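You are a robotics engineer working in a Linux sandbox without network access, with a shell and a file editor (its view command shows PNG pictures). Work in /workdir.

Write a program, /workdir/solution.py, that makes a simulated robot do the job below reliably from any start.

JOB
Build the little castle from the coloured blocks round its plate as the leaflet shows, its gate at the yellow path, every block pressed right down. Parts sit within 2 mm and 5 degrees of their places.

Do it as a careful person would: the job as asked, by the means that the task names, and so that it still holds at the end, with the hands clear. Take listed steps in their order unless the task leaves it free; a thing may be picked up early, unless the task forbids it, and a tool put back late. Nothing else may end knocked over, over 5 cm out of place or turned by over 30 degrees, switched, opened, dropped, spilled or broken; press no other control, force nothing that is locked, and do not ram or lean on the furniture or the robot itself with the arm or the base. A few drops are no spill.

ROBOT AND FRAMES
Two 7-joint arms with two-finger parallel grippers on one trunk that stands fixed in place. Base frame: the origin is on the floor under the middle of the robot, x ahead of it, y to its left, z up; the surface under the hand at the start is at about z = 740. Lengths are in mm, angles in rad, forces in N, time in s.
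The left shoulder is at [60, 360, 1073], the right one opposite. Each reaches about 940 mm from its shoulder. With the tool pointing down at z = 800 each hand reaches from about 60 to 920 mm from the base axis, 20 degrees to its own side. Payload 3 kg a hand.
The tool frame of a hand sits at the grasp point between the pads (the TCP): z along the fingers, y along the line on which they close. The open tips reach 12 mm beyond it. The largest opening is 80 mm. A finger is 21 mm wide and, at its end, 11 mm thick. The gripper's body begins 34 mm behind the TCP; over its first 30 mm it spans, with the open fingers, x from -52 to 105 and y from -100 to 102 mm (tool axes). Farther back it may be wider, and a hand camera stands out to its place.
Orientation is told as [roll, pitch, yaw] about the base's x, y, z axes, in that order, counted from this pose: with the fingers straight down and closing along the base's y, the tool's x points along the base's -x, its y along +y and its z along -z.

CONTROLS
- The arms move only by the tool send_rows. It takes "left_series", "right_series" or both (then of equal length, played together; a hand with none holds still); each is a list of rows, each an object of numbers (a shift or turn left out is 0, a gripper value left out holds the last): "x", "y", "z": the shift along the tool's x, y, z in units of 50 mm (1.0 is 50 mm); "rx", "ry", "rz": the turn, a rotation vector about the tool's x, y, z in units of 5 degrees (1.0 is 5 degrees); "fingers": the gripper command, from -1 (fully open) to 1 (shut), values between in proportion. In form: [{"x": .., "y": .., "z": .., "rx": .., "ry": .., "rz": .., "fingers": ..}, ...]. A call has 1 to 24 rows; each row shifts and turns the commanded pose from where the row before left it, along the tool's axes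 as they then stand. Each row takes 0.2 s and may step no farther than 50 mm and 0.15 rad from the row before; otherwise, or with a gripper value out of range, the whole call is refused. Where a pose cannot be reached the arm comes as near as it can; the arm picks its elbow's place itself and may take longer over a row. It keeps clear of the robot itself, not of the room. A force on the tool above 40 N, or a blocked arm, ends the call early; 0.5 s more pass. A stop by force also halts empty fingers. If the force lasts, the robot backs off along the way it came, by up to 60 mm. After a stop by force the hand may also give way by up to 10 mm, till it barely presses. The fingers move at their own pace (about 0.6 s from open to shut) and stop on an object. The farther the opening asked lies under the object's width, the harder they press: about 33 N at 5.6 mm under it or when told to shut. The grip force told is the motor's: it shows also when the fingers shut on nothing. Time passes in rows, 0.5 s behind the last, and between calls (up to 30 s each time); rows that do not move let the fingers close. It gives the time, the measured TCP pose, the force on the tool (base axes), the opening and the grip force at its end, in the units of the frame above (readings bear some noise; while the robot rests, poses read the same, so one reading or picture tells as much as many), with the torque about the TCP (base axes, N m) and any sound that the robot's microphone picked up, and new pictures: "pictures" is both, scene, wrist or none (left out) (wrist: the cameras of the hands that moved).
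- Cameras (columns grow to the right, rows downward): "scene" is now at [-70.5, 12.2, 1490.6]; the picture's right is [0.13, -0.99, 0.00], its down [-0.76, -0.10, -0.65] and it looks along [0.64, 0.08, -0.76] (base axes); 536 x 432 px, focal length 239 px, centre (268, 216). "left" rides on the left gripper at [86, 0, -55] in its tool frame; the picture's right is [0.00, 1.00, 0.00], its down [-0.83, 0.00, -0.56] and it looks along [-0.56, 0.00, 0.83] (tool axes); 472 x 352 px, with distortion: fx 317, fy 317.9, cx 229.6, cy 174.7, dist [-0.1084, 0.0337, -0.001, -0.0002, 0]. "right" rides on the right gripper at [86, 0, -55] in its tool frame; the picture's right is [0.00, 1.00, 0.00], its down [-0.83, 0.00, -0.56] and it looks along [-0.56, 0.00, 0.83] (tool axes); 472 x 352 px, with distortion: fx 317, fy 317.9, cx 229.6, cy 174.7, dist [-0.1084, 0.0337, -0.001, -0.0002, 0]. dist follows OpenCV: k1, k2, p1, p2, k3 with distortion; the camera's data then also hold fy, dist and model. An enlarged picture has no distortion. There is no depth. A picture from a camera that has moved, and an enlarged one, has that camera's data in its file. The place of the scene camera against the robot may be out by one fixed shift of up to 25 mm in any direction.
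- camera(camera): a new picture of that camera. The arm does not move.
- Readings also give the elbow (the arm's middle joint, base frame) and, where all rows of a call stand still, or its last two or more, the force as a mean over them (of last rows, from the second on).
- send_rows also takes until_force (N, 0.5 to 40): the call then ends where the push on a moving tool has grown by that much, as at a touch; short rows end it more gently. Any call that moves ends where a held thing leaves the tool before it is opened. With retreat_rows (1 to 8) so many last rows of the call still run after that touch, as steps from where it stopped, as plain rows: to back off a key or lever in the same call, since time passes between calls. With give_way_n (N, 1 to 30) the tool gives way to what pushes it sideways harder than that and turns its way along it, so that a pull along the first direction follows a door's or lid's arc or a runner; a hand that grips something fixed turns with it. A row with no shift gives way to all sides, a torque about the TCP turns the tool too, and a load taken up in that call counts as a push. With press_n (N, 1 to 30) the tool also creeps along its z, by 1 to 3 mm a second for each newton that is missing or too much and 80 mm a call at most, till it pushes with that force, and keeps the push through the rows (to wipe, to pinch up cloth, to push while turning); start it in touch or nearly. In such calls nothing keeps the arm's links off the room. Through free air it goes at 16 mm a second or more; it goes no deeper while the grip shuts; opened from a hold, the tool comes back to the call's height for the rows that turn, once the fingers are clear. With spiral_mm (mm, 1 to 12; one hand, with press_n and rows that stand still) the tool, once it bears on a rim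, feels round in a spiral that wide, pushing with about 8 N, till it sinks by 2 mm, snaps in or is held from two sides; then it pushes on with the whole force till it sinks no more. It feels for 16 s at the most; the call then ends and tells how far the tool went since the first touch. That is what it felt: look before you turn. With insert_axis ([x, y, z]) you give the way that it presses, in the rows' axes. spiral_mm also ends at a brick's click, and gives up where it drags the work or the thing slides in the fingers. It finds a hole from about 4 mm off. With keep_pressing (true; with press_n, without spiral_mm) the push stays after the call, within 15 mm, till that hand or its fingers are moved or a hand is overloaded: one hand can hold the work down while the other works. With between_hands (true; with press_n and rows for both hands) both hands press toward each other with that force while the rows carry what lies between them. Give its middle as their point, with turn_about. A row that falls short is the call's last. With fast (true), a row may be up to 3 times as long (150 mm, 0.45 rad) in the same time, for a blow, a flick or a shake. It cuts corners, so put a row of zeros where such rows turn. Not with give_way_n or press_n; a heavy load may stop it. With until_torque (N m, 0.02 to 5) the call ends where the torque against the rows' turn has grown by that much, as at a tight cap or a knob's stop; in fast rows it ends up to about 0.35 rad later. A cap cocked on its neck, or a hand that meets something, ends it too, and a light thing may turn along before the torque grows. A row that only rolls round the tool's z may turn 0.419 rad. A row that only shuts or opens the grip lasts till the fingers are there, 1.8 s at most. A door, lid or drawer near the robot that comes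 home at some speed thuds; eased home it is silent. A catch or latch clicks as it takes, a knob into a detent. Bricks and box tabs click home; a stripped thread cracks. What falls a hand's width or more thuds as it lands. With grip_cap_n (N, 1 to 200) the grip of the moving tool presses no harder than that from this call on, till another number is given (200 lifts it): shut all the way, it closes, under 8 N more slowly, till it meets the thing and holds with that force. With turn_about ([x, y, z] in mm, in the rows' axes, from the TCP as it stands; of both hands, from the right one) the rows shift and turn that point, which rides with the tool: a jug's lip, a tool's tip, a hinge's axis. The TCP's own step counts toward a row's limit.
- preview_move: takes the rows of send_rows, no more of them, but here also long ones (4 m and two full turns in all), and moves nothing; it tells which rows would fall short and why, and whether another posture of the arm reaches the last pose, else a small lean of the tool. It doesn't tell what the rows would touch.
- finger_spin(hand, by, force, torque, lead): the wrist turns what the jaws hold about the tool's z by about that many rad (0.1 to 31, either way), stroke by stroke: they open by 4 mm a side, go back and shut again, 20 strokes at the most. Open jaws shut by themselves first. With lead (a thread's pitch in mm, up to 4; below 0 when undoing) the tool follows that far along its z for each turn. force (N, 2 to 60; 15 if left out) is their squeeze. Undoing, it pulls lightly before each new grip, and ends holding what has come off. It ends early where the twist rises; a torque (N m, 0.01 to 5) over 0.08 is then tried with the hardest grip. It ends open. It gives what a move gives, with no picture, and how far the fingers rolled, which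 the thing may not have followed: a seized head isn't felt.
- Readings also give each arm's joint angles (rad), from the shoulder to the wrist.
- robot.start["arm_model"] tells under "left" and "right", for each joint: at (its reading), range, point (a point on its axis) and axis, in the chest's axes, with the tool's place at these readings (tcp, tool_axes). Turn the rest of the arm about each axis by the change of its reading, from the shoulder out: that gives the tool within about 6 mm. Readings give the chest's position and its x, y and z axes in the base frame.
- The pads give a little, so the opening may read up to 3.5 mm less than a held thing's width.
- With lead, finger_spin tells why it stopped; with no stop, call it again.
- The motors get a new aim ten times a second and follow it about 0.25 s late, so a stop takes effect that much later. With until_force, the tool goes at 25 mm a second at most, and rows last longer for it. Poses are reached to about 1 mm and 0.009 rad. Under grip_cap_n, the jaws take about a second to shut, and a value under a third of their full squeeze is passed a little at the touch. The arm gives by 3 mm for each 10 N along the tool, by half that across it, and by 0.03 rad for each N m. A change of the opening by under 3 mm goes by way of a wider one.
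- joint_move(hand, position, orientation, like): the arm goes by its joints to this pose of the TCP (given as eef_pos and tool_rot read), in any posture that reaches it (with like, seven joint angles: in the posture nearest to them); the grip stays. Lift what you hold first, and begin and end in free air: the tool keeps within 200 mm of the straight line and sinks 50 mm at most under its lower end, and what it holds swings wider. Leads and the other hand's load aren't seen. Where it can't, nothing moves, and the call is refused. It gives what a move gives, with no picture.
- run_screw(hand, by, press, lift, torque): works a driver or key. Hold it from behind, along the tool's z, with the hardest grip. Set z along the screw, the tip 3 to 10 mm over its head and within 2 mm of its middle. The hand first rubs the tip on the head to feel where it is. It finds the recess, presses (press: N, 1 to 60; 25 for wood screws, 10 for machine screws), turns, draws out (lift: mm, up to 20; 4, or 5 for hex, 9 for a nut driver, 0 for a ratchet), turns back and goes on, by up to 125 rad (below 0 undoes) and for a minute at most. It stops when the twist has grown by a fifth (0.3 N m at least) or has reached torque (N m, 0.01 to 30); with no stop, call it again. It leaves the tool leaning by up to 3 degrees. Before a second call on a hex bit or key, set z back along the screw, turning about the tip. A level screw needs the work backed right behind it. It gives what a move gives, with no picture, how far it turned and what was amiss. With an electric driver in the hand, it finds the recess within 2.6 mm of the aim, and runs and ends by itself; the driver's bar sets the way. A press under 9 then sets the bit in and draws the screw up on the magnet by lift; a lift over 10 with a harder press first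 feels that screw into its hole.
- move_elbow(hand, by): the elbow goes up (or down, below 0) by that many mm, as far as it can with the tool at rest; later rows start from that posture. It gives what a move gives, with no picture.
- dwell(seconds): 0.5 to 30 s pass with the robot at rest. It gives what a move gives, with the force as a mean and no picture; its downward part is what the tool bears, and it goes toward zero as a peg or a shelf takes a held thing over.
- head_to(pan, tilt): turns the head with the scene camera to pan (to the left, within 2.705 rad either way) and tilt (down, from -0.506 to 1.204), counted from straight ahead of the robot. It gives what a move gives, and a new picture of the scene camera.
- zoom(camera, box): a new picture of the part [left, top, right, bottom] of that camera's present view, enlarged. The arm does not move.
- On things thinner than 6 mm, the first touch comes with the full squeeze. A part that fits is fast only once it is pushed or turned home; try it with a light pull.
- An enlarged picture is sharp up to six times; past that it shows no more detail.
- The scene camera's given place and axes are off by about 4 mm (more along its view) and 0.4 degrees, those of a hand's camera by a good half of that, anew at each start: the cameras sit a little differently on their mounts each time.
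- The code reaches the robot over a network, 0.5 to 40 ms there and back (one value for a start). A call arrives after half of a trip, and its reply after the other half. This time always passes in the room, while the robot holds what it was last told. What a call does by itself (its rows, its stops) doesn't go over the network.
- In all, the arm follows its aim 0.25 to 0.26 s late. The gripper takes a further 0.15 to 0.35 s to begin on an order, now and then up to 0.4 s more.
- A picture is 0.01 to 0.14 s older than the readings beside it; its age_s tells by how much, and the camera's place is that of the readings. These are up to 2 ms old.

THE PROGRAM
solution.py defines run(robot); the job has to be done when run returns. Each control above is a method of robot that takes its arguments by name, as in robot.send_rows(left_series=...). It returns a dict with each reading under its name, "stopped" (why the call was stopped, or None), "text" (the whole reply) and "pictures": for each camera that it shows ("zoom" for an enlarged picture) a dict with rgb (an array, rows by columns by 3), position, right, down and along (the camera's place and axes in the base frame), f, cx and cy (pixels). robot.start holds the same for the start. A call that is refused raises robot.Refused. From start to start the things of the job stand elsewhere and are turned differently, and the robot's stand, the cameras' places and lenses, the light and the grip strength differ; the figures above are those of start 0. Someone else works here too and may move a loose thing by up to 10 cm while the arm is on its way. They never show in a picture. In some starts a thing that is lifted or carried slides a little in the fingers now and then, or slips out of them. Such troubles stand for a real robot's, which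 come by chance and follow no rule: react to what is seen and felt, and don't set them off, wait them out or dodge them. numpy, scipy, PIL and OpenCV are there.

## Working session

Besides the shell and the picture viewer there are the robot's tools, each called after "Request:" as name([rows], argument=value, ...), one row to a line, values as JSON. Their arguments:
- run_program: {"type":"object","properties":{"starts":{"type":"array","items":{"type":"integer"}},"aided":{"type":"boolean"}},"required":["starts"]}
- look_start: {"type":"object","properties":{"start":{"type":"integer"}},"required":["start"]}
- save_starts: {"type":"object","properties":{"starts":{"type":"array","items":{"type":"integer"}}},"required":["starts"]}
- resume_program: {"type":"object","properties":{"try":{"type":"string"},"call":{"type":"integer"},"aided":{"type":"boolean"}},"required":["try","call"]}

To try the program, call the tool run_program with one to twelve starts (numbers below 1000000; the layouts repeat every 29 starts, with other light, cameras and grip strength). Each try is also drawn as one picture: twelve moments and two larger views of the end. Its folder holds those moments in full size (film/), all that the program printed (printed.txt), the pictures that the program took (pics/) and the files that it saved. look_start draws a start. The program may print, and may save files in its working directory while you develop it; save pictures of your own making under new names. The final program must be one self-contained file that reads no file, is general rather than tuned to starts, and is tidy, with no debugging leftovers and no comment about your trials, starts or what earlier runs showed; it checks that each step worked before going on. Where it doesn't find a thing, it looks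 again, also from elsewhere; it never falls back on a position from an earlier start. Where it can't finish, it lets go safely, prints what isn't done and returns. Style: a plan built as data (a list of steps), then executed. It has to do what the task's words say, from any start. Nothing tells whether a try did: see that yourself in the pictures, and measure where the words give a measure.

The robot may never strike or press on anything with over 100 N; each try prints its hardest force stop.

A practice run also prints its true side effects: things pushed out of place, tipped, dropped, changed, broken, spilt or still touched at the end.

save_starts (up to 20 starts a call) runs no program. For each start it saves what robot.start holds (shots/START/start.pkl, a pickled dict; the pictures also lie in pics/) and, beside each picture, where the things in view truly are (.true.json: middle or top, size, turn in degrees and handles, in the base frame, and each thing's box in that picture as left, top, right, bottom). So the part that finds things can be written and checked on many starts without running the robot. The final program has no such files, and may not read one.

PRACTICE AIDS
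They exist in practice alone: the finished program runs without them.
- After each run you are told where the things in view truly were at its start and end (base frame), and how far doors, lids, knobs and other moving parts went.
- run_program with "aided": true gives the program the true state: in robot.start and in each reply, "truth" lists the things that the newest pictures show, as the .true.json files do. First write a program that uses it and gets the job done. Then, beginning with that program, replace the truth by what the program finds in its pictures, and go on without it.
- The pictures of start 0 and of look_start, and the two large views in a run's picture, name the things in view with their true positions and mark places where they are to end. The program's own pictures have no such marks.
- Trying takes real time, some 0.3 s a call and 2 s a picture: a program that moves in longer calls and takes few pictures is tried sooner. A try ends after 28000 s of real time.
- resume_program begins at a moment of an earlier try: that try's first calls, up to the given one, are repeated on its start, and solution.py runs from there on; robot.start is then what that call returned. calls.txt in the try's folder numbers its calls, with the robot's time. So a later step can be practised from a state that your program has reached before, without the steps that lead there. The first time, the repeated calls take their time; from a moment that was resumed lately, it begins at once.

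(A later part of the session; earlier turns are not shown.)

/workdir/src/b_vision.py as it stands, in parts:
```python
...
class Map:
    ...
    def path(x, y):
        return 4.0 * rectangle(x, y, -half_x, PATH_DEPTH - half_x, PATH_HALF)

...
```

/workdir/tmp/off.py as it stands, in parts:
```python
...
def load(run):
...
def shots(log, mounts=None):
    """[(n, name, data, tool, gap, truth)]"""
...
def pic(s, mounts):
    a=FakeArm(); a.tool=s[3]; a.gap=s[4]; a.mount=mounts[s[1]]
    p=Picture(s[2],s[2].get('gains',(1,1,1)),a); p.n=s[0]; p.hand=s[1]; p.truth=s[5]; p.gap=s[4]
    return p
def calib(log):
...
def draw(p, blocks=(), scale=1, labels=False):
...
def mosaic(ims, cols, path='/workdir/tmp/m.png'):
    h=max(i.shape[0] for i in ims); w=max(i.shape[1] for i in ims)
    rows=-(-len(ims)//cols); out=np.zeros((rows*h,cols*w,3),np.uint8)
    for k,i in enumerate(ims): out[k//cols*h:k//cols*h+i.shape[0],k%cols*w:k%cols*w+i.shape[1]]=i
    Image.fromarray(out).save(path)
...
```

```bash
cd /workdir && grep -n "DROP\|DRAG" runs/033_start626/dev.txt | cut -c1-130 | sed -n 1,9p; grep -B3 -m1 "above 40\|hardest at 40" runs/033_start621/dev.txt | cut -c1-250;  grep "DROP" -A3 runs/033_start621/dev.txt | grep -i "force" | cut -c1-250| head -3; cat > tmp/t47.py <<'E'
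import sys; sys.path.insert(0,'/workdir/tmp')
from off import *
log=load('033_start626'); pl,m=calib(log)
sh=[s for s in shots(log) if s[0]<=1521][-5:]
mosaic([draw(pic(s,m)) for s in sh[:4]],2)
E
python3 tmp/t47.py
```

```text
56:  #121 DROP blue3 at [ 615.74 -227.36  870.78] (plate [  27.29 -167.69  121.81])
190:  #463 DROP red3 at [629.17 -56.65 896.24] (plate [ 40.76   3.02 147.27])
201: #494 DRAG 1.9s red3 c=[592.  -47.2 793.7] yaw -90.1 tilt 45 z=[-0.71 -0.    0.71] (array([90.,  0.,  0.]), 'left', np.float64
216: #532 DRAG 2.0s red3 c=[592.  -47.2 793.5] yaw -90.1 tilt 45 z=[-0.71 -0.    0.7 ] (array([90.,  0.,  0.]), 'left', np.float64
231: #570 DRAG 2.0s red3 c=[592.2 -47.3 793.6] yaw -90.0 tilt 46 z=[-0.71 -0.01  0.7 ] (array([90.,  0.,  0.]), 'left', np.float64
247: #609 DRAG 2.5s red3 c=[592.1 -47.5 793.7] yaw 89.8 tilt 45 z=[-0.71 -0.    0.71] (array([90.,  0.,  0.]), 'left', np.float64(
261: #646 DRAG 2.1s red3 c=[592.2 -47.2 793.8] yaw 89.9 tilt 45 z=[-0.71 -0.    0.7 ] (array([90.,  0.,  0.]), 'left', np.float64(
277: #685 DRAG 2.1s red3 c=[592.1 -47.1 793.4] yaw 89.9 tilt 45 z=[-0.71 -0.01  0.7 ] (array([90.,  0.,  0.]), 'left', np.float64(
291: #722 DRAG 2.2s red3 c=[592.2 -47.3 793.3] yaw 89.8 tilt 45 z=[-0.71 -0.    0.7 ] (array([90.,  0.,  0.]), 'left', np.float64(
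 #190 DRAG 1.7s blue3 c=[ 584.1 -261.8  756. ] yaw -98.8 tilt 90 z=[-0.99  0.15  0.  ] (array([-45.  , -77.94,   0.  ]), 'right', np.float64(0.0))
   #192 t=505.8 right 24 rows {'until_force': 4} -> [ 584.9 -261.3  784.6] [-0.002, 0.002, -0.002] F=[ 0.4 -0.2  0.9] gap 0.2 elbow z 1312 | stopped in row 24 (right hand): touch
   #193 t=509.4 right 18 rows {'press_n': 5, 'insert_axis': [0.0, 0.0, 1.0]} -> [ 546.9 -324.1  784.5] [0.0, 0.002, -0.002] F=[ 1.5 -1.  -0.2] gap 0.2 elbow z 1330 | stopped in row 16 (right hand): the force on the tool passed its limit at 40 N (the 
      text: stops so far: 1, the hardest at 40 N
```

View /workdir/tmp/m.png

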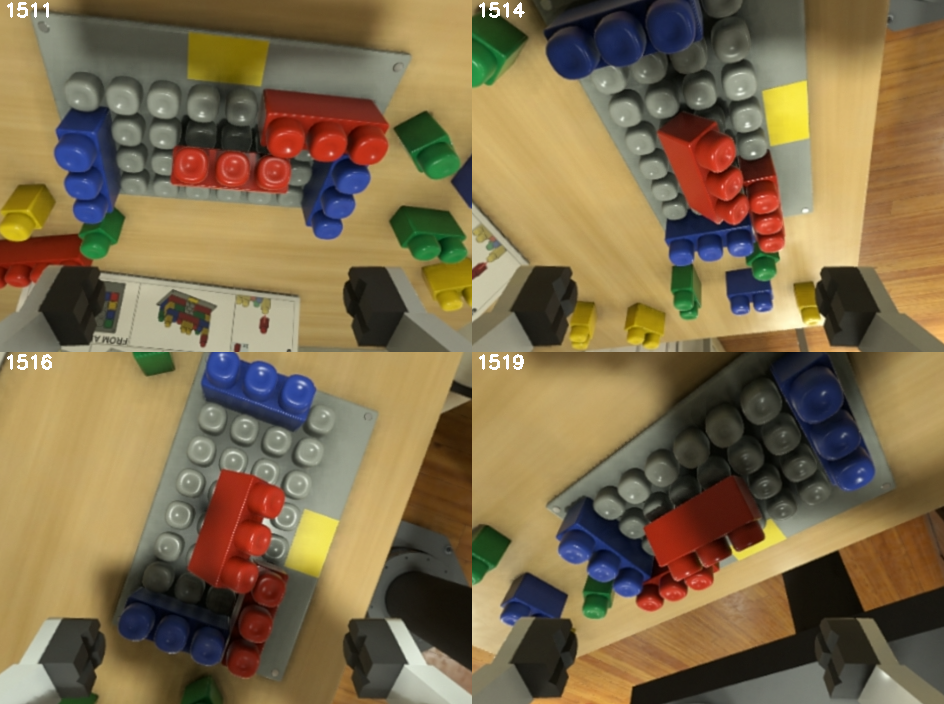

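```bash
cd /workdir; ls; cat make.sh; wc -l src/*.py; ls runs | tail -30
```

```text
__pycache__
base.py
make.sh
pics
runs
shots
solution.py
src
start0
tmp
#!/bin/bash
cd /workdir
cat src/a_head.py src/b_vision.py src/c_arm.py src/d_world.py src/e_build.py > solution.py
[ "$1" = final ] || cat src/dev.py ${1:+src/$1.py} >> solution.py
python3 -m py_compile solution.py
  295 src/a_head.py
  541 src/b_vision.py
  233 src/c_arm.py
  257 src/d_world.py
  131 src/dev.py
   24 src/dropper.py
  453 src/e_build.py
   31 src/probe.py
   12 src/surveyonly.py
 1977 total
030_start422
030_start447
030_start479
030_start500
030_start96
031_start447
032_start336
032_start447
032_start479
032_start584
032_start587
032_start589
032_start590
032_start591
032_start594
032_start595
032_start596
032_start599
033_start609
033_start610
033_start611
033_start612
033_start614
033_start615
033_start617
033_start620
033_start621
033_start622
033_start626
033_start627
```

```bash
cd /workdir; cat src/a_head.py; cat src/e_build.py | head -420
```

```text
"""Build the block castle that the leaflet shows.

The hand cameras are calibrated on the plate, the loose blocks are found by fitting their
outlines, and each is then fetched, measured in the hand, pressed home and checked.
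Lengths are in mm, angles in rad, forces in N. Poses are 4 x 4 matrices in the base frame.
"""
import itertools
from collections import Counter, namedtuple
from functools import lru_cache

import cv2
import numpy as np
from scipy import ndimage
from scipy.spatial.transform import Rotation

# What a pixel shows.
WOOD, GREY, RED, GREEN, BLUE, YELLOW, UNSEEN = range(7)
COLOURS = {RED: "red", GREEN: "green", BLUE: "blue", YELLOW: "yellow"}
GUISES = {RED: [RED], GREEN: [GREEN, YELLOW], BLUE: [BLUE], YELLOW: [YELLOW]}  # in the table's warm glow
PATH_GUISES = [YELLOW, WOOD]  # in glare
BACKGROUND = (WOOD, GREY)
WOOD_CHROMA = (0.17, 0.48)  # redness and yellowness of the table in white light
BLEACHED_RIM = 3.5  # so much of a block's edge may lose its colour in glare or grazing light

# Seen from the path, columns 0..7 run left to right and rows 0..3 front to back.
# A slot names the first stud that its block covers and the way that the block runs from there.
Slot = namedtuple("Slot", "step colour studs column row course runs")
PLAN = [
    Slot(2, BLUE, 3, 0, 1, 0, "back"),
    Slot(2, BLUE, 3, 7, 1, 0, "back"),
    Slot(3, RED, 3, 0, 0, 0, "across"),
    Slot(3, RED, 3, 5, 0, 0, "across"),
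    Slot(4, GREEN, 1, 0, 3, 1, "back"),
    Slot(4, GREEN, 1, 7, 3, 1, "back"),
    Slot(4, YELLOW, 2, 0, 0, 1, "back"),
    Slot(4, YELLOW, 2, 7, 0, 1, "back"),
    Slot(5, GREEN, 2, 1, 0, 1, "across"),
    Slot(5, GREEN, 2, 5, 0, 1, "across"),
    Slot(6, RED, 4, 2, 0, 2, "across"),
    Slot(7, BLUE, 2, 0, 0, 2, "across"),
    Slot(7, BLUE, 2, 6, 0, 2, "across"),
    Slot(8, YELLOW, 1, 0, 0, 3, "across"),
    Slot(8, YELLOW, 2, 3, 0, 3, "across"),
    Slot(8, YELLOW, 1, 7, 0, 3, "across"),
    Slot(9, RED, 1, 0, 0, 4, "across"),
]

# A block's frame lies in the middle of its underside: x along it, z toward the studs.
PITCH = 33.0
WIDTH = 32.1
COURSE = 40.0
HEIGHT = 58.0
STUD_HALF = 13.85

# The plate's frame lies in the middle of its top face: x away from the path, y to the left.
TABLE_Z = 740.0
PLATE_HALF = (93.3, 147.3)
PLATE_THICK = 9.0
FIRST_ROW = -37.2
PATH_HALF, PATH_DEPTH = 31.1, 38.0

# The leaflet's frame lies in the middle of its lower edge: x toward its back.
LEAFLET_HALF, LEAFLET_LENGTH, LEAFLET_LEAN = 212.0, 300.0, 0.52

PAD_CENTRE = 3.5    # along the tool's z
FINGER_REACH = 12.0
GRIP_HEIGHT = 36.0  # of the TCP in a block: the fingertips clear the studs of the course below
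HOVER = 75.0        # above a grasp or a seat, where the hand looks before it goes down
DRAG = 90.0         # how far a block that can't be grasped is slid
MARGIN = 70.0       # from the table's edge to where a block may be put
PRESS_FORCE, FIRM_FORCE = 16.0, 30.0
DOWN = np.array([0.0, 0.0, -1.0])
MOVES, MISHAPS = 30, 10  # allowed for one slot


class Mishap(Exception):
    """A step did not go as planned."""


SETBACKS = (Mishap, ValueError, cv2.error)  # the latter two: pictures that give a fit nothing to work on


def kind(thing):
    return thing.colour, thing.studs


# ---------------------------------------------------------------- geometry

def turn(vector):
    return cv2.Rodrigues(np.asarray(vector, float))[0]


def turn_vector(rotation):
    sine = (rotation - rotation.T)[[2, 0, 1], [1, 2, 0]] / 2
    length = np.linalg.norm(sine)
    angle = np.arctan2(length, (np.trace(rotation) - 1) / 2)
    return sine * angle / length if length > 1e-9 else cv2.Rodrigues(rotation)[0][:, 0]


def cross(a, b):
    return np.array([a[1] * b[2] - a[2] * b[1], a[2] * b[0] - a[0] * b[2], a[0] * b[1] - a[1] * b[0]])


def unit(vector):
    return vector / (np.sqrt(vector @ vector) + 1e-12)


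def frame(position=(0, 0, 0), rotation=np.eye(3)):
    pose = np.eye(4)
    pose[:3, :3], pose[:3, 3] = rotation, position
    return pose


def spin(vector):
    return frame(rotation=turn(vector))


def level(x, y, z, yaw):
    return frame((x, y, z), turn((0, 0, yaw)))


def lifted(pose, height):
    return frame((0, 0, height)) @ pose


def lean_of(tool):
    return np.arccos(np.clip(-tool[2, 2], -1, 1))


def way_in(tool):
    """The steepest way down that keeps the pads in their planes."""
    return unit(DOWN + tool[2, 1] * tool[:3, 1])


def backed(tool, distance):
    return frame(-distance * way_in(tool)) @ tool


def inverse(pose):
    return frame(-pose[:3, :3].T @ pose[:3, 3], pose[:3, :3].T)


def transform(pose, points):
    return np.asarray(points, float) @ pose[:3, :3].T + pose[:3, 3]


def heading(pose):
    return np.arctan2(pose[1, 0], pose[0, 0])


def wrap(angle):
    return (angle + np.pi) % (2 * np.pi) - np.pi


def apart(first, second):
    """The distance and the angle between two poses."""
    step = inverse(first) @ second
    return np.linalg.norm(step[:3, 3]), np.linalg.norm(turn_vector(step[:3, :3]))


def pointing_down(roll, pitch, yaw):
    return turn((0, 0, yaw)) @ turn((0, pitch, 0)) @ turn((roll, 0, 0)) @ np.diag([-1.0, 1.0, -1.0])


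def corners(low, high):
    return np.array(list(itertools.product(*zip(low, high))), float)


# A shape is a list of convex parts, each given by its vertices.

def rounded_rectangle(half_x, half_y, radius, z):
    return np.array([(sx * (half_x - radius + radius * np.cos(a)), sy * (half_y - radius + radius * np.sin(a)), z)
                     for sx in (1, -1) for sy in (1, -1) for a in np.linspace(0, np.pi / 2, 3)])


def stud_part(x, y, base):
    angles = np.linspace(0, 2 * np.pi, 24, endpoint=False)
    ring = np.c_[np.cos(angles), np.sin(angles)]
    ring /= (np.abs(ring) ** 2.7).sum(1, keepdims=True) ** (1 / 2.7)
    profile = [(STUD_HALF, 0.0)] + [(STUD_HALF - 7 * (1 - np.cos(a)), 12.3 + 7 * np.sin(a))
                                    for a in np.linspace(0, np.pi / 2, 5)]
    return np.vstack([np.c_[ring * half + (x, y), np.full(len(ring), base + z)] for half, z in profile])


def half_length(studs):
    return (PITCH * (studs - 1) + WIDTH) / 2


def stud_places(studs):
    return PITCH * (np.arange(studs) - (studs - 1) / 2)


@lru_cache(None)
def block_shape(studs):
    body = np.vstack([rounded_rectangle(half_length(studs) - inset, WIDTH / 2 - inset, 2, z)
                      for inset, z in ((0, 0), (0, COURSE - 2), (2, COURSE))])
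    return [body] + [stud_part(x, 0, COURSE) for x in stud_places(studs)]


def surface(low, high, spacing):
    """Points on the faces of a box."""
    axes = [np.linspace(a, b, int(np.ceil((b - a) / spacing)) + 1) for a, b in zip(low, high)]
    points = np.array(list(itertools.product(*axes)))
    return points[((points == low) | (points == high)).any(1)]


@lru_cache(None)
def block_points(studs):
    return surface((-half_length(studs), -WIDTH / 2, 0), (half_length(studs), WIDTH / 2, HEIGHT), 20)


PLATE_SHAPE = [np.vstack([rounded_rectangle(*PLATE_HALF, 3, z) for z in (-0.5, 0.5 - PLATE_THICK)])] + [
    stud_part(FIRST_ROW + PITCH * row, y, 0) for row in range(4) for y in stud_places(8)]
PATH_SHAPE = [corners((-PLATE_HALF[0], -PATH_HALF, 0), (PATH_DEPTH - PLATE_HALF[0], PATH_HALF, 0.1))]
LEAFLET_SHAPE = [transform(spin((0, LEAFLET_LEAN, 0)),
                           corners((0, -LEAFLET_HALF, 0), (2, LEAFLET_HALF, LEAFLET_LENGTH)))]


class Boxes:
    """Solid boxes, each given as (pose, low corner, high corner)."""

    def __init__(self, boxes):
        self.into = np.array([inverse(pose @ frame(np.add(low, high) / 2)) for pose, low, high in boxes])
        self.half = np.array([np.subtract(high, low) / 2 for _, low, high in boxes])[:, None]

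    def local(self, points):
        return points @ self.into[:, :3, :3].transpose(0, 2, 1) + self.into[:, None, :3, 3]

    def distances(self, points):
        """From each box to each point; below zero inside."""
        beyond = np.abs(self.local(points)) - self.half
        return np.sqrt((np.maximum(beyond, 0) ** 2).sum(2)) + np.minimum(beyond.max(2), 0)

    def distance(self, points):
        return self.distances(points).min(0)

    def gaps(self, spheres):
        """From each box to the nearest of the spheres (x, y, z, radius)."""
        return (self.distances(spheres[:, :3]) - spheres[:, 3]).min(1)

    def hide(self, points, eye):
        """Which of the points a box hides from the eye."""
        start = self.local(eye[None])
        way = self.local(points) - start + 1e-9
        first, second = (-self.half - start) / way, (self.half - start) / way
        enters, leaves = np.minimum(first, second).max(2), np.maximum(first, second).min(2)
        return ((enters < leaves) & (enters < 0.99) & (leaves > 0)).any(0)


class Block:
    """A block of one row of studs, at a pose."""

    def __init__(self, colour, studs, pose):
        self.colour, self.studs, self.pose = colour, studs, pose
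        self.shape = block_shape(studs)
        self.examined = False  # from close by and from all sides

    def at(self, pose):
        return Block(self.colour, self.studs, pose)

    def centre(self):
        return transform(self.pose, (0, 0, HEIGHT / 2))

    def standing(self):
        """Whether it stands upright on the table."""
        return self.pose[2, 2] > 0.999 and abs(self.pose[2, 3] - TABLE_Z) < 1

    def remoteness(self):
        """How often it has to be taken up and tilted before its studs are on top."""
        up = self.pose[2, :3]
        if np.abs(up).argmax() == 2:
            return 0 if up[2] > 0 else 2
        return 2 if np.abs(up).argmax() == 1 and self.studs > 2 else 1

    def points(self):
        return transform(self.pose, block_points(self.studs))

    def crown(self):
        """The shape of whatever is uppermost. Only that keeps its colour: the sides may mirror the table."""
        up = np.sign(self.pose[2, :3]) * np.eye(3)[np.abs(self.pose[2, :3]).argmax()]
        top = (self.shape[0] @ up).max() - 1
        return [part + np.maximum(top - part @ up, 0)[:, None] * up for part in self.shape]

    def boxes(self):
        half, reach = half_length(self.studs), stud_places(self.studs)[-1] + STUD_HALF
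        return [(self.pose, (-half, -WIDTH / 2, 0), (half, WIDTH / 2, COURSE)),
                (self.pose, (-reach, -STUD_HALF, COURSE), (reach, STUD_HALF, HEIGHT))]


def boxes_of(blocks):
    return [box for block in blocks for box in block.boxes()]


def without(things, thing):
    return [other for other in things if other is not thing]


# ---------------------------------------------------------------- choosing moves

# An arm takes a block with the tool at grasp (in the block's frame), its fingers this far open
# beforehand, and brings it to the pose goal.
Move = namedtuple("Move", "arm block grasp opening goal")


def symmetries(studs):
    return [spin((0, 0, quarter * np.pi / 2)) for quarter in (range(4) if studs == 1 else (0, 2))]


def width_across(block, grasp):
    return np.abs(grasp[:3, 1]) @ (2 * half_length(block.studs), WIDTH, HEIGHT)


def crowding(arm, pose, gap, obstacles):
    """How tight the way down to a pose is; infinite if it is blocked or out of reach."""
    if not (arm.reaches(pose) and arm.reaches(backed(pose, HOVER))):
        return np.inf
    gaps = np.min([obstacles.gaps(arm.spheres(backed(pose, height), gap)) for height in (0, 15, 40)], 0)
    wrist = arm.wrist(pose)
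    strain = max(wrist.stretch - 660, 0) + 60 * max(abs(wrist.roll) - 2, 0) + 100 * max(0.2 - wrist.bend, 0)
    return (np.maximum(14 - gaps, 0) ** 2).sum() + strain if gaps.min() > 2 else np.inf


def rate_grasp(site, arm, block, grasp, obstacles):
    """The cost of a grasp, and the opening of the fingers with which it is least."""
    grip = block.pose @ grasp
    openings = {min(width_across(block, grasp) + 2 * margin, OPEN) for margin in (4, 7, 12)}
    cost, opening = min((crowding(arm, grip, opening, obstacles), opening) for opening in openings)
    bumps = sum(distance < 12 and angle < 0.25 for distance, angle in (apart(grip, bump) for bump in site.bumps))
    return cost + 500 * bumps if bumps < 2 else np.inf, opening


def direct_moves(site, block, seat, blocks):
    """The (cost, move) pairs that take an upright block straight to its seat among these blocks."""
    moves = []
    offsets = [offset for offset in (0, 8, -8, 16, -16, 30, -30) if abs(offset) < half_length(block.studs) - 14]
    for arm in site.arms if block.standing() else []:
        obstacles = site.obstacles(arm, blocks)
        for offset, symmetry in itertools.product(offsets, symmetries(block.studs)):
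            grasp = symmetry @ frame((offset, 0, GRIP_HEIGHT), pointing_down(0, 0, 0))
            at_block, opening = rate_grasp(site, arm, block, grasp, obstacles)
            for goal in [seat.pose @ other for other in symmetries(block.studs) if at_block < np.inf]:
                turning = abs(arm.angles(block.pose @ grasp)[1] - arm.angles(goal @ grasp)[1])
                cost = at_block + crowding(arm, goal @ grasp, WIDTH + 10, obstacles) + offset ** 2 / 3 + 5 * turning
                if cost < np.inf:
                    moves.append((cost, Move(arm, block, grasp, opening, goal)))
    return moves


def feasible(site, move):
    """Whether there is a clear way for a move that the arm can follow."""
    arm = move.arm
    grip, release = move.block.pose @ move.grasp, move.goal @ move.grasp
    there = site.route(arm, arm.aim, backed(grip, HOVER), move.opening)
    onward = site.route(arm, backed(grip, HOVER), lifted(release, HOVER), move.opening)
    return there is not None and onward is not None and arm.can_follow(there + [grip] + onward + [release])


def cheapest(moves, count):
    return sorted((pair for pair in moves if pair[0] < np.inf), key=lambda pair: pair[0])[:count]


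def first_feasible(site, moves):
    for _, move in cheapest(moves, 12):
        site.park(without(site.arms, move.arm))
        if feasible(site, move):
            return move
    return None


def seating_move(site, seat, blocks):
    """The best move that takes one of these blocks straight to a seat, if there is any."""
    side = np.sign(round(transform(inverse(site.plate), seat.centre())[1])) * site.plate[:3, 1]
    return first_feasible(site, [(cost - side @ block.centre(), move) for block in blocks
                                 for cost, move in direct_moves(site, block, seat, site.loose)])


@lru_cache(None)
def any_grasps(studs):
    """Grasps from all sides on each pair of faces that the fingers can span."""
    end = half_length(studs) - 12
    spots = {0: [(0, y, z) for y in (-8, 0, 8) for z in (8, 20, 32)] if studs <= 2 else [],
             1: [(x, 0, z) for x in (0, end, -end) for z in (8, 20, 32)],
             2: [(x, y, HEIGHT / 2) for x in stud_places(studs) for y in (-3, 3)]}
    grasps = []
    for axis, sign, angle in itertools.product(range(3), (1, -1), np.radians(np.arange(0, 360, 7.5))):
        closing = sign * np.eye(3)[axis]
        along = turn(closing * angle) @ np.eye(3)[axis - 1]
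< truncated lines 388-394 >
...e table, with the block at this pose."""
    heights, hand = pose[2] @ any_grasps(studs), hand_spheres(round(WIDTH))
    lowest = (heights[:, :3] @ hand[:, :3].T + heights[:, 3:] - hand[:, 3]).min(1)
    return (lowest > TABLE_Z + 2) & (-heights[:, 2] > np.cos(STEEPEST))


def grips(site, arm, block, rest, blocks):
    """The (cost, move) pairs that take a block up from among these blocks so that it can be given this rest."""
    obstacles = site.obstacles(arm, blocks)
    for grasp in any_grasps(block.studs)[above_table(block.studs, block.pose) & above_table(block.studs, rest)]:
        cost, opening = rate_grasp(site, arm, block, grasp, obstacles)
        if cost < np.inf:
            lean = max(lean_of(block.pose @ grasp), lean_of(rest @ grasp))
            off_centre = np.linalg.norm(grasp[:3, 3] - (0, 0, COURSE / 2))
            yield cost + 60 * lean ** 2 + off_centre, Move(arm, block, grasp, opening, None)


def rests_within(studs, remoteness):
    """The ways of resting that are no more remote than this, the nearest to upright first."""
    rests = sorted((Block(None, studs, rest) for rest in resting(studs)), key=Block.remoteness)
    return [rest.pose for rest in rests if rest.remoteness() <= remoteness]


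def handy(site, block, others):
    """Whether a block can go on from where it lies.

    A fallen one must allow a grip that tilts it toward upright. An upright one must be able
    to go straight to the last seat of its kind when the castle has grown that far.
    """
    if not block.standing():
        return any(any(grips(site, arm, block, rest, others + [block]))
                   for rest in rests_within(block.studs, block.remoteness() - 1) for arm in site.arms)
    last = max(number for number, slot in enumerate(PLAN) if kind(slot) == kind(block))
    castle = [site.seat(slot) for slot in PLAN[len(site.built):last]]
    return bool(direct_moves(site, block, site.seat(PLAN[last]), castle + others + [block]))


def free_spots(site, arm, others, near, wanted_room, shunned):
    """Places on the table within an arm's reach that have room around them, the best first."""
    points = Map(site.table.min((0, 1)), site.table.max((0, 1)), 20.0).points(TABLE_Z + 5).reshape(-1, 3)
    room = Boxes(site.fixtures()[1:] + boxes_of(others)).distance(points)
    margin = np.array([site.margin(point) for point in points])
    radius = np.linalg.norm((points - arm.shoulder)[:, :2], axis=1)
    merit = np.minimum(room, wanted_room) + 0.4 * np.minimum(margin, 150) - 0.06 * np.linalg.norm(points - near, axis=1)
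    fitting = (room > 30) & (margin > MARGIN) & (radius > 300) & (radius < 740)
    for block in shunned:
        fitting &= np.linalg.norm(points - block.centre(), axis=1) > 220
    spots = []
    for point in points[fitting][np.argsort(-merit[fitting])]:
        if len(spots) < 14 and all(np.linalg.norm(point - spot) > 60 for spot in spots):
            spots.append(point)
    return spots


def set_downs(site, moves, rest, near, choosy, shunned=()):
    """Spot by spot, the (cost, move) pairs that complete moves of one arm and block by resting it there.

    If choosy, only so that the block is handy. The spots lie well away from the shunned blocks.
    """
    arm, block = moves[0][1][:2]
    others = without(site.loose, block)
    for spot in free_spots(site, arm, others, near, 85 if block.standing() else 150, shunned):
        options = []
        for yaw in np.radians(np.arange(0, 360, 30)):
            placed = block.at(level(*spot[:2], 0, yaw) @ rest)
            shift = np.linalg.norm(placed.centre() - block.centre())
            if shift < 25 or site.obstacles(arm, others).distances(placed.points())[1:].min() < 15:
                continue
            obstacles = site.obstacles(arm, others + [placed])
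            rated = cheapest([(cost + crowding(arm, placed.pose @ move.grasp, release_gap(move), obstacles),
                               move._replace(goal=placed.pose)) for cost, move in moves], 12)
            if rated and (not choosy or handy(site, placed, others)):
                options += rated
        if options:
            yield options


def release_gap(move):
    return min(width_across(move.block, move.grasp) + 12, OPEN)


def relay(site, block, shunned=()):
    """A move that sets a block down where it is handy, as nearly upright as can be; else one that at least tilts it."""
    arms = sorted(site.arms, key=lambda arm: np.linalg.norm(block.centre() - arm.shoulder))
    for choosy, remoteness in ((True, block.remoteness()), (False, block.remoteness() - 1)):
        for rest, arm in itertools.product(rests_within(block.studs, remoteness), arms):
            moves = cheapest(grips(site, arm, block, rest, site.loose), 20)
            for options in set_downs(site, moves, rest, block.centre(), choosy, shunned) if moves else []:
                move = first_feasible(site, options)
                if move:
                    return move
    return None


def blockers(site, block):
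    """The loose blocks that bar grips on this one, first those that do so alone."""
    groups = []
    for rest, arm in itertools.product(rests_within(block.studs, block.remoteness()), site.arms):
        for _, move in cheapest(grips(site, arm, block, rest, [block]), 40):
            grip = block.pose @ move.grasp
            hand = np.vstack([arm.spheres(backed(grip, height), release_gap(move)) for height in (0, 40)])
            groups.append([other for other in without(site.loose, block) if Boxes(other.boxes()).gaps(hand).min() < 4])
    return list(dict.fromkeys(other for group in sorted(groups, key=len) for other in group))


def way_out(site, block):
    """A shift that takes a block into the open, an arm to drag it, and the tool's pose on the block's top."""
    others = without(site.loose, block)
    fixed, loose = Boxes(site.fixtures()[2:] + boxes_of(site.built)), Boxes(site.fixtures()[2:] + boxes_of(others))
    top = np.r_[block.centre()[:2], block.points()[:, 2].max()]
    yaws, shifts = np.radians(np.arange(0, 360, 15)), []
    for shift in DRAG * np.c_[np.cos(yaws), np.sin(yaws), 0 * yaws]:
        track = [block.points() + share * shift for share in (0, 0.1, 0.3, 0.6, 1)]
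        rooms, gaps = ([solids.distance(points).min() for points in track] for solids in (fixed, loose))
        if site.margin(top + shift) > MARGIN and min(rooms) > min(rooms[0] - 3, 10):
            shifts.append((-np.minimum(rooms, 90).sum() - np.minimum(gaps, 20).sum(), shift))
    for _, shift in cheapest(shifts, 6):
        options = []
        for arm in site.arms:
            obstacles = site.obstacles(arm, others)
            for lean, yaw in itertools.product((0, 0.25, 0.5, 0.75), yaws):
                rotation = turn(lean * unit(cross(shift, DOWN))) @ pointing_down(0, 0, yaw)
                tool = frame(top - FINGER_REACH * rotation[:, 2], rotation)
                cost = sum(crowding(arm, frame(share * shift) @ tool, 0, obstacles) for share in (0, 0.5, 1))
                options.append((cost + 60 * lean, (shift, arm, tool)))
        for _, option in cheapest(options, 1):
            return option
    return None


# ---------------------------------------------------------------- making moves

def let_go(arm, opening, height=HOVER):
    arm.fingers(opening)
    arm.load = None
    arm.move(backed(arm.aim, height))


def pick(site, move):
    arm, block = move.arm, move.block
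    site.travel(arm, backed(block.pose @ move.grasp, HOVER), move.opening)
    site.confirm(block, arm.look())
    grip = block.pose @ move.grasp
    arm.move(backed(grip, 50))
    arm.trim(backed(grip, 50), 1.0)
    if arm.feel(way_in(grip), [(50, 5)], 6) and apart(arm.tool, grip)[0] > 4:
        site.bumps.append(grip)
        let_go(arm, move.opening)
        raise Mishap("the fingers met something on their way down")
    arm.fingers(0)
    if not -3.5 < arm.gap - width_across(block, move.grasp) < 1.5:
        let_go(arm, move.opening)
        raise Mishap("the fingers did not close on the block")
    site.loose.remove(block)
    arm.held_gap = arm.gap
    arm.load = block.at(frame((inverse(arm.tool) @ grip)[:3, 3] * (1, 0, 1)) @ inverse(move.grasp))
    arm.move(backed(arm.aim, HOVER))


def measure_load(arm):
    """Find how the block sits in the fingers. Gives whether it is still held as it was taken."""
    load = fit_held(arm.load, arm.look())
    arm.load = load or arm.load
    return load is not None and arm.gap > arm.held_gap - 2.5


def put_down(site, arm, goal):
    """Set the load on the table."""
    site.travel(arm, lifted(goal @ inverse(arm.load.pose), HOVER))
    measure_load(arm)
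    arm.move(lifted(goal @ inverse(arm.load.pose), 50))
    if not arm.feel(DOWN, [(42, 5), (20, 1.25)], 4):
        raise Mishap("the table is not where it should be")
    placed = arm.load.at(goal)
    as_planned = apart(arm.tool @ arm.load.pose, goal)[0] < 6
    let_go(arm, min(arm.gap + 12, OPEN))
    site.loose.append(placed)
    if not as_planned:
        raise Mishap("the block came down on something")


def shy_of_neighbours(site, seat):
    """A small shift that takes a block clear of those that it will touch in its course."""
    shift = np.zeros(3)
    points = seat.points()
    for other in site.built:
        body = Boxes(other.boxes()[:1])
        for way in np.vstack([site.plate[:3, :2].T, -site.plate[:3, :2].T]):
            beside = abs(other.pose[2, 3] - seat.pose[2, 3]) < 5 and body.distance(points).min() < 2
            shift += 3.5 * way * (beside and body.distance(points + 3.5 * way).min() > 3.5)
    return shift


def press_on(site, arm, seat):
    """Press the load onto the studs of its seat, trying a little to either end if it rides on them."""
    site.travel(arm, lifted(seat.pose @ inverse(arm.load.pose), HOVER))
    shy = frame(shy_of_neighbours(site, seat))
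    for offset in (0, 0, 2.5, -2.5):
        if not measure_load(arm):
            raise Mishap("the block is not in the fingers as it should be")
        seated = seat.pose @ inverse(arm.load.pose) @ frame((offset, 0, 0))
        arm.move(lifted(shy @ seated, 62))
        if not arm.feel(DOWN, [(37, 5)], 6):
            arm.trim(lifted(seated, 25), 0.5)
            arm.feel(DOWN, [(21, 2.6), (17, 1.25)], PRESS_FORCE)
        if 6 < arm.tool[2, 3] - seated[2, 3] < 14:
            arm.feel(DOWN, [(24, 1.25)], FIRM_FORCE)
        height = arm.tool[2, 3] - seated[2, 3]
        if height < 9:
            return
        arm.move(lifted(arm.aim, HOVER - height))
    raise Mishap("the block does not go onto its studs")


def tamp(site):
    """Press on the newest block's end studs with the shut fingers, and check by their height that it is right down."""
    seat = site.built[-1]
    tools = [seat.pose @ symmetry @ frame((0, 0, HEIGHT + FINGER_REACH), pointing_down(0, 0, 0))
             for symmetry in symmetries(seat.studs)]
    arm, tool = min(itertools.product(site.arms, tools), key=lambda pair: (
        not pair[0].reaches(pair[1], 6), np.dot(apart(pair[0].aim, pair[1]), (1, 100))))
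    if apart(arm.aim, tool)[0] > 60:
        site.travel(arm, lifted(tool, 45))
    for force in (PRESS_FORCE + 6, FIRM_FORCE):
        heights = []
        for place in sorted(set(stud_places(seat.studs)[[0, -1]])):
            top = frame(place * seat.pose[:3, 0]) @ tool
            arm.move(lifted(top, 14), 0)
            arm.feel(DOWN, [(9, 3), (20, 1.25)], force)
            heights.append(arm.tool[2, 3] - top[2, 3])
            arm.move(lifted(top, 20))
        if max(heights) < 1:
            break
    arm.move(lifted(tool, 45), WIDTH + 10)
    if np.abs(heights).max() > 1.8:
        site.built.pop()
        raise Mishap("the block does not sit right down in its place")


def drag(site, shift, arm, tool):
    """Slide a block along with the shut fingers pressed on its top."""
    site.surveyed = False
    site.travel(arm, backed(tool, HOVER), 0)
    if arm.feel(way_in(tool), [(HOVER - 10, 5), (25, 1.25)], 4):
        track = arm.way(arm.aim, frame(shift) @ arm.aim, 5, 1)
        reason = arm.send(track, press_n=5, insert_axis=(DOWN @ tool[:3, :3]).tolist())
        arm.aim = arm.tool
        if reason:
            raise Mishap(reason)
    arm.move(backed(arm.aim, HOVER))


def free_up(site, block):
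    """Relay a block, or else one that is in its way, or else drag it. Gives whether any of that could be done."""
    move = relay(site, block)
    for other in [] if move else blockers(site, block)[:4]:
        move = move or relay(site, other, [block])
    if move:
        pick(site, move)
        put_down(site, move.arm, move.goal)
        return True
    way = way_out(site, block)
    if way:
        drag(site, *way)
    return way is not None


def in_trouble(site, block):
    """Whether a block has fallen, or stands where the growing castle would hem it in."""
    near = Boxes(site.fixtures()[1:2]).distance(block.centre()[None])[0] < 110
    return not block.standing() or (near and not handy(site, block, []))


def advance(site, seat):
    """Make one move toward filling a seat."""
    if any(free_up(site, block) for block in site.loose if in_trouble(site, block)):
        return
    blocks = [block for block in site.loose if kind(block) == kind(seat)]
    move = seating_move(site, seat, blocks)
    if move:
        pick(site, move)
        press_on(site, move.arm, move.block.at(move.goal))
        site.built.append(move.block.at(move.goal))
        let_go(move.arm, WIDTH + 10, 60)
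    elif not any(free_up(site, block) for block in sorted(blocks, key=lambda block: apart(block.pose, seat.pose)[0])):
        raise Mishap("the hands can't get at the block" if blocks else "no such block is to be seen")


def free_hand(site, arm):
    """Back a hand off, and set down whatever it still holds."""
    if arm.tool[2, 3] < arm.rest[2, 3] - 50:
        arm.send(arm.way(arm.aim, lifted(arm.aim, 40), 10, 1))
    if arm.cramped():
        arm.escape()
    if arm.load is not None and arm.gap < WIDTH - 8:
        arm.load = None
    if arm.load is not None:
        moves = [(0, Move(arm, arm.load, inverse(arm.load.pose), arm.gap, None))]
        for rest in rests_within(arm.load.studs, 2):
            for options in set_downs(site, moves, rest, arm.tool[:3, 3], False):
                return put_down(site, arm, cheapest(options, 1)[0][1].goal)
        raise Mishap("there is no place to set the block down")


def prepare(site):
    """See to it that the hands are free and that the table is known."""
    if not site.surveyed:
        for arm in site.arms:
            free_hand(site, arm)
        if not site.calibrated:
            site.find_plate()
        site.survey()


def fill(site, slot):
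    """Fill the next slot, with whatever moves that takes. Gives whether that worked."""
    before, mishaps = len(site.built), 0
    for _ in range(MOVES):
        try:
            prepare(site)
            if len(site.built) == before:
                advance(site, site.seat(slot))
```

```bash
cd /workdir; sed -n 420,460p src/e_build.py; cat src/c_arm.py
```

```text
                advance(site, site.seat(slot))
            if len(site.built) > before:
                tamp(site)
                return True
        except (*SETBACKS, site.robot.Refused) as error:
            print("Step %d, %s: %s." % (slot.step, describe(slot), error))
            site.surveyed = False
            mishaps += 1
            if mishaps == MISHAPS:
                break
    return False


def describe(slot):
    return "%s %d-stud block" % (COLOURS[slot.colour], slot.studs)


def clear_hands(site):
    for arm in site.arms:
        try:
            free_hand(site, arm)
            site.park([arm])
        except (*SETBACKS, site.robot.Refused) as error:
            print("The %s hand is not at its rest: %s." % (arm.name, error))


def run(robot):
    site = Site(robot)
    undone = list(PLAN)
    while undone and fill(site, undone[0]):
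        undone.pop(0)
    clear_hands(site)
    for slot in undone:
        print("Not done: step %d, %s." % (slot.step, describe(slot)))


# ---------------------------------------------------------------- the arms

NOMINAL_MOUNT = frame((86, 0, -55), turn((0, -0.597, 0)) @ turn((0, 0, np.pi / 2)))
UPPER_ARM, FOREARM, FOREARM_KINK, WRIST_OFFSET, HAND_LENGTH = 326.6, 392.8, 0.212, 88.0, 207.0
OPEN = 80.0
STEEPEST = 1.3  # lean of the tool
ALOFT = 1070.0  # at this height a hand near its shoulder is far from all on the table

# stretch: from the shoulder; bend: how far the hand is from folding outward; roll: from the middle of its range.
Wrist = namedtuple("Wrist", "centre axis stretch bend roll")


def finger_shape(gap):
    """Both fingers in the tool's frame: each a tip and a shank that flares outward."""
    inner = gap / 2
    tip = corners((-10.5, inner, -5), (10.5, inner + 13, 12))
    shank = np.array([(x, inner + y, z) for x in (-10.5, 10.5)
                      for y, z in ((7, -3), (13, -3), (26, -25), (26, -36), (12, -36))], float)
    return [part * (1, side, 1) for part in (tip, shank) for side in (1, -1)]


@lru_cache(None)
def hand_spheres(gap):
    """The hand as spheres (x, y, z, radius) in the tool's frame."""
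    groups = []
    for part in finger_shape(gap):
        between = (part[:, None] + part[None]).reshape(-1, 3) / 2
        groups.append((np.unique(between, axis=0), 0))
    groups += [(surface((-30, -94, -42), (30, 94, -42), 16), 8),
               (surface((-39, -88, -60), (35, 88, -60), 26), 14),
               (surface((-35, -82, -86), (33, 82, -86), 34), 20),
               (surface((-45, -14, -53), (-45, 14, -53), 14), 9),
               (surface((82, -5, -68), (96, 5, -52), 16), 13),
               (np.array([(40, 0, -90), (62, 0, -77)]), 13),
               (np.array([(0, 0, z) for z in (-120, -160, -200, -250)]), 60),
               (np.array([(52, 52, -135), (52, -52, -135), (-52, 52, -135), (-52, -52, -135)]), 36)]
    return np.vstack([np.c_[points, np.full(len(points), radius)] for points, radius in groups])


class Arm:
    """One arm: where it is, where it was told to be, and how it gets elsewhere."""

    def __init__(self, robot, name):
        self.robot, self.name = robot, name
        self.side = 1 if name == "left" else -1
        self.shoulder = np.array([60.0, 360.0 * self.side, 1073.0])
        self.rest = frame((320, 480 * self.side, ALOFT), pointing_down(0, 0, 0))
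        self.mount = NOMINAL_MOUNT
        self.gains = white_balance(robot.start["pictures"][name])
        self.load = None  # the block in the fingers, posed in the tool's frame
        self.held_gap = OPEN  # the opening with which it was taken
        self.read(robot.start)
        self.aim = self.tool

    def read(self, reply):
        self.tool = frame(reply[self.name + "_eef_pos"], pointing_down(*reply[self.name + "_tool_rot"]))
        self.gap = reply[self.name + "_finger_gap"]
        self.joints = reply[self.name + "_joint angles"]

    def look(self):
        return Picture(self.robot.camera(camera=self.name)["pictures"][self.name], self.gains, self)

    def angles(self, pose):
        """The tool's lean from straight down, its yaw as the wrist counts it, and the middle of that range."""
        lean = unit(cross(DOWN, pose[:3, 2])) * lean_of(pose)
        upright = turn(-lean) @ pose[:3, :3]
        outward = pose[:3, 3] - self.shoulder
        middle = np.arctan2(outward[1], outward[0]) - self.side * np.pi / 4
        return lean, middle + wrap(np.arctan2(-upright[0, 1], upright[1, 1]) - middle), middle

    def wrist(self, pose):
        """The wrist's state for a pose of the tool, with the elbow up."""
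        along = pose[:3, 2]
        behind = pose[:3, 3] - HAND_LENGTH * along
        sideways = unit(cross(behind - self.shoulder, DOWN))
        offset = unit(cross(sideways, along))
        for _ in range(2):
            line = behind + WRIST_OFFSET * offset - self.shoulder
            stretch = np.sqrt(line @ line)
            corner = np.arccos(min((FOREARM ** 2 + stretch ** 2 - UPPER_ARM ** 2) / (2 * FOREARM * stretch), 1))
            forearm = turn(sideways * (corner + FOREARM_KINK)) @ line / stretch
            inward = cross(sideways, forearm)
            bend = along @ inward, along @ sideways
            offset = unit(cross(cross(forearm, max(bend[0], 0.35) * inward + bend[1] * sideways), along))
        roll = np.arctan2(cross(pose[:3, 0], offset) @ along, pose[:3, 0] @ offset)
        return Wrist(self.shoulder + line, cross(along, offset), stretch,
                     bend[0] - min(abs(bend[1]), 0.4), wrap(roll + self.side * np.pi / 4))

    def reaches(self, pose, slack=0.0):
        wrist = self.wrist(pose)
        return (225 - slack < wrist.stretch < 710 + slack and wrist.bend > -0.2 - slack / 50
                and abs(wrist.roll) < 2.65 + slack / 50 and lean_of(pose) < STEEPEST + slack / 50)

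    def spheres(self, pose, gap, load=None):
        """The hand, its load, the wrist's fork and the lowest place of the forearm, with the tool at this pose."""
        local = hand_spheres(round(gap))
        if load is not None:
            local = np.vstack([local, np.pad(load.points(), ((0, 0), (0, 1)))])
        wrist = self.wrist(pose)
        fork = wrist.centre + np.outer((-85, 85), wrist.axis)
        forearm = wrist.centre + np.outer(np.linspace(0, 0.5, 6), self.shoulder - wrist.centre)
        radii = np.r_[local[:, 3], np.full(2, 55 + 50 * lean_of(pose)), np.full(6, 65)]
        return np.c_[np.vstack([transform(pose, local[:, :3]), fork, forearm]), radii]

    def between(self, start, goal, shares):
        """Poses on the straight way from start to goal, turning the way that the wrist allows."""
        (lean, yaw, _), (goal_lean, goal_yaw, _) = self.angles(start), self.angles(goal)
        return [frame(start[:3, 3] + share * (goal[:3, 3] - start[:3, 3]),
                      turn(lean + share * (goal_lean - lean)) @ pointing_down(0, 0, yaw + share * (goal_yaw - yaw)))
                for share in shares]

    def steps(self, start, goal, length, angle):
        """How many steps of this length and angle the way takes."""
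        (lean, yaw, _), (goal_lean, goal_yaw, _) = self.angles(start), self.angles(goal)
        turning = np.linalg.norm(goal_lean - lean) + abs(goal_yaw - yaw)
        return int(np.ceil(max(np.linalg.norm(goal[:3, 3] - start[:3, 3]) / length, turning / angle, 1)))

    def way(self, start, goal, length, angle):
        count = self.steps(start, goal, length, angle)
        return self.between(start, goal, np.arange(1, count + 1) / count)

    def rows(self, poses):
        rows = []
        for before, after in zip([self.aim] + poses, poses):
            step = inverse(before) @ after
            numbers = np.r_[step[:3, 3] / 50, np.degrees(turn_vector(step[:3, :3])) / 5]
            rows.append(dict(zip(("x", "y", "z", "rx", "ry", "rz"), numbers.round(6).tolist())))
        return rows

    def can_follow(self, stations):
        """Whether the robot says that it can pass through these poses in turn."""
        poses = []
        for start, goal in zip([self.aim] + stations, stations):
            poses += self.way(start, goal, 400, 1.2)
        try:
            reply = self.robot.preview_move(**{self.name + "_series": self.rows(poses[:24])})
        except self.robot.Refused:
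            return True
        return "fall short" not in reply["text"]

    def send(self, poses, gap=None, **options):
        """Run through the poses, one a row. Gives the reason if the robot stopped early."""
        for first in range(0, len(poses), 24):
            batch = poses[first:first + 24]
            rows = self.rows(batch)
            if gap is not None:
                rows[0]["fingers"] = 1 - 2 * min(gap, OPEN) / OPEN
            reply = self.robot.send_rows(**{self.name + "_series": rows}, **options)
            self.read(reply)
            short = "out of reach" in reply["text"]
            self.aim = self.tool if reply["stopped"] or short else batch[-1]
            if reply["stopped"] or short:
                return reply["stopped"] or "a pose is out of reach"
        return None

    def move(self, goal, gap=None):
        """Go straight to a pose through free air, starting and ending gently."""
        count = self.steps(self.aim, goal, 31, 0.093) + 1
        shares = np.arange(1, count + 1) / count
        reason = self.send(self.between(self.aim, goal, shares ** 2 * (3 - 2 * shares)), gap)
        if reason:
            raise Mishap(reason)
        if apart(self.tool, goal)[0] > 5:
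            self.aim = self.tool

    def trim(self, goal, tolerance):
        """Bring the measured pose over the goal."""
        for _ in range(3):
            shift, error = goal[:3, 3] - self.tool[:3, 3], turn_vector(goal[:3, :3] @ self.tool[:3, :3].T)
            angle = np.linalg.norm(error)
            if np.hypot(*shift[:2]) < tolerance and angle < 0.018 * tolerance:
                break
            share = 1.0 if angle > 0.02 else 0.5 if angle > 0.006 else 0.0
            self.move(frame(self.aim[:3, 3] + shift * (1, 1, 0), turn(share * error) @ self.aim[:3, :3]))

    def feel(self, direction, stages, force):
        """Advance by stages of (distance, step) till the push has grown by force. Gives whether it did."""
        marks = np.cumsum(np.concatenate([
            np.full(int(np.ceil(distance / step)), distance / np.ceil(distance / step)) for distance, step in stages]))
        reason = self.send([frame(mark * np.array(direction)) @ self.aim for mark in marks], until_force=force)
        if reason and "force" not in reason:
            raise Mishap(reason)
        return bool(reason)

    def fingers(self, gap):
        self.send([self.aim], gap)

    def twist(self):
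        """How far the elbow has wandered to one side."""
        return abs(self.joints[2])

    def raise_elbow(self):
        reply = self.robot.move_elbow(hand=self.name, by=150)
        self.read(reply)
        if reply["stopped"]:
            self.aim = self.tool
            raise Mishap(reply["stopped"])

    def cramped(self):
        """Whether the arm is at the end of its reach or of a joint."""
        ranges = np.array(self.robot.start["arm_model"][self.name]["range"])
        return np.abs(ranges.T - self.joints).min() < 0.03 or not self.reaches(self.aim, 6)

    def aloft(self, goal):
        """A pose high up between the shoulder and the goal, where the arm may swing freely."""
        outward = (goal[:3, 3] - self.shoulder)[:2]
        x, y = self.shoulder[:2] + outward * min(480 / np.linalg.norm(outward), 1)
        _, yaw, middle = self.angles(goal)
        return frame((x, y, ALOFT), pointing_down(0, 0, np.clip(yaw, middle - 2.4, middle + 2.4)))

    def untwist(self, goal):
        """Swing to a pose aloft, if the robot will, with the elbow over the line from the shoulder to the hand."""
        outward = goal[:3, 3] - self.shoulder
        azimuth, yaw = np.arctan2(outward[1], outward[0]), self.angles(goal)[1]
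        like = [-self.side * azimuth, -0.6, 0, 2.6, 0, 1.1, self.side * (yaw - azimuth)]
        try:
            reply = self.robot.joint_move(hand=self.name, position=goal[:3, 3].tolist(),
                                          orientation=[0, 0, float(wrap(yaw))], like=[float(angle) for angle in like])
        except self.robot.Refused:
            return
        self.read(reply)
        self.aim = self.tool if reply["stopped"] else goal
        if reply["stopped"]:
            raise Mishap(reply["stopped"])

    def escape(self):
        """Work the hand straight up, bit by bit if need be, and swing into an easy posture there."""
        for _ in range(20):
            if self.aim[2, 3] < ALOFT - 20:
                self.send(self.way(self.aim, lifted(self.aim, ALOFT - self.aim[2, 3]), 20, 1))
        self.untwist(self.aloft(self.aim))
```

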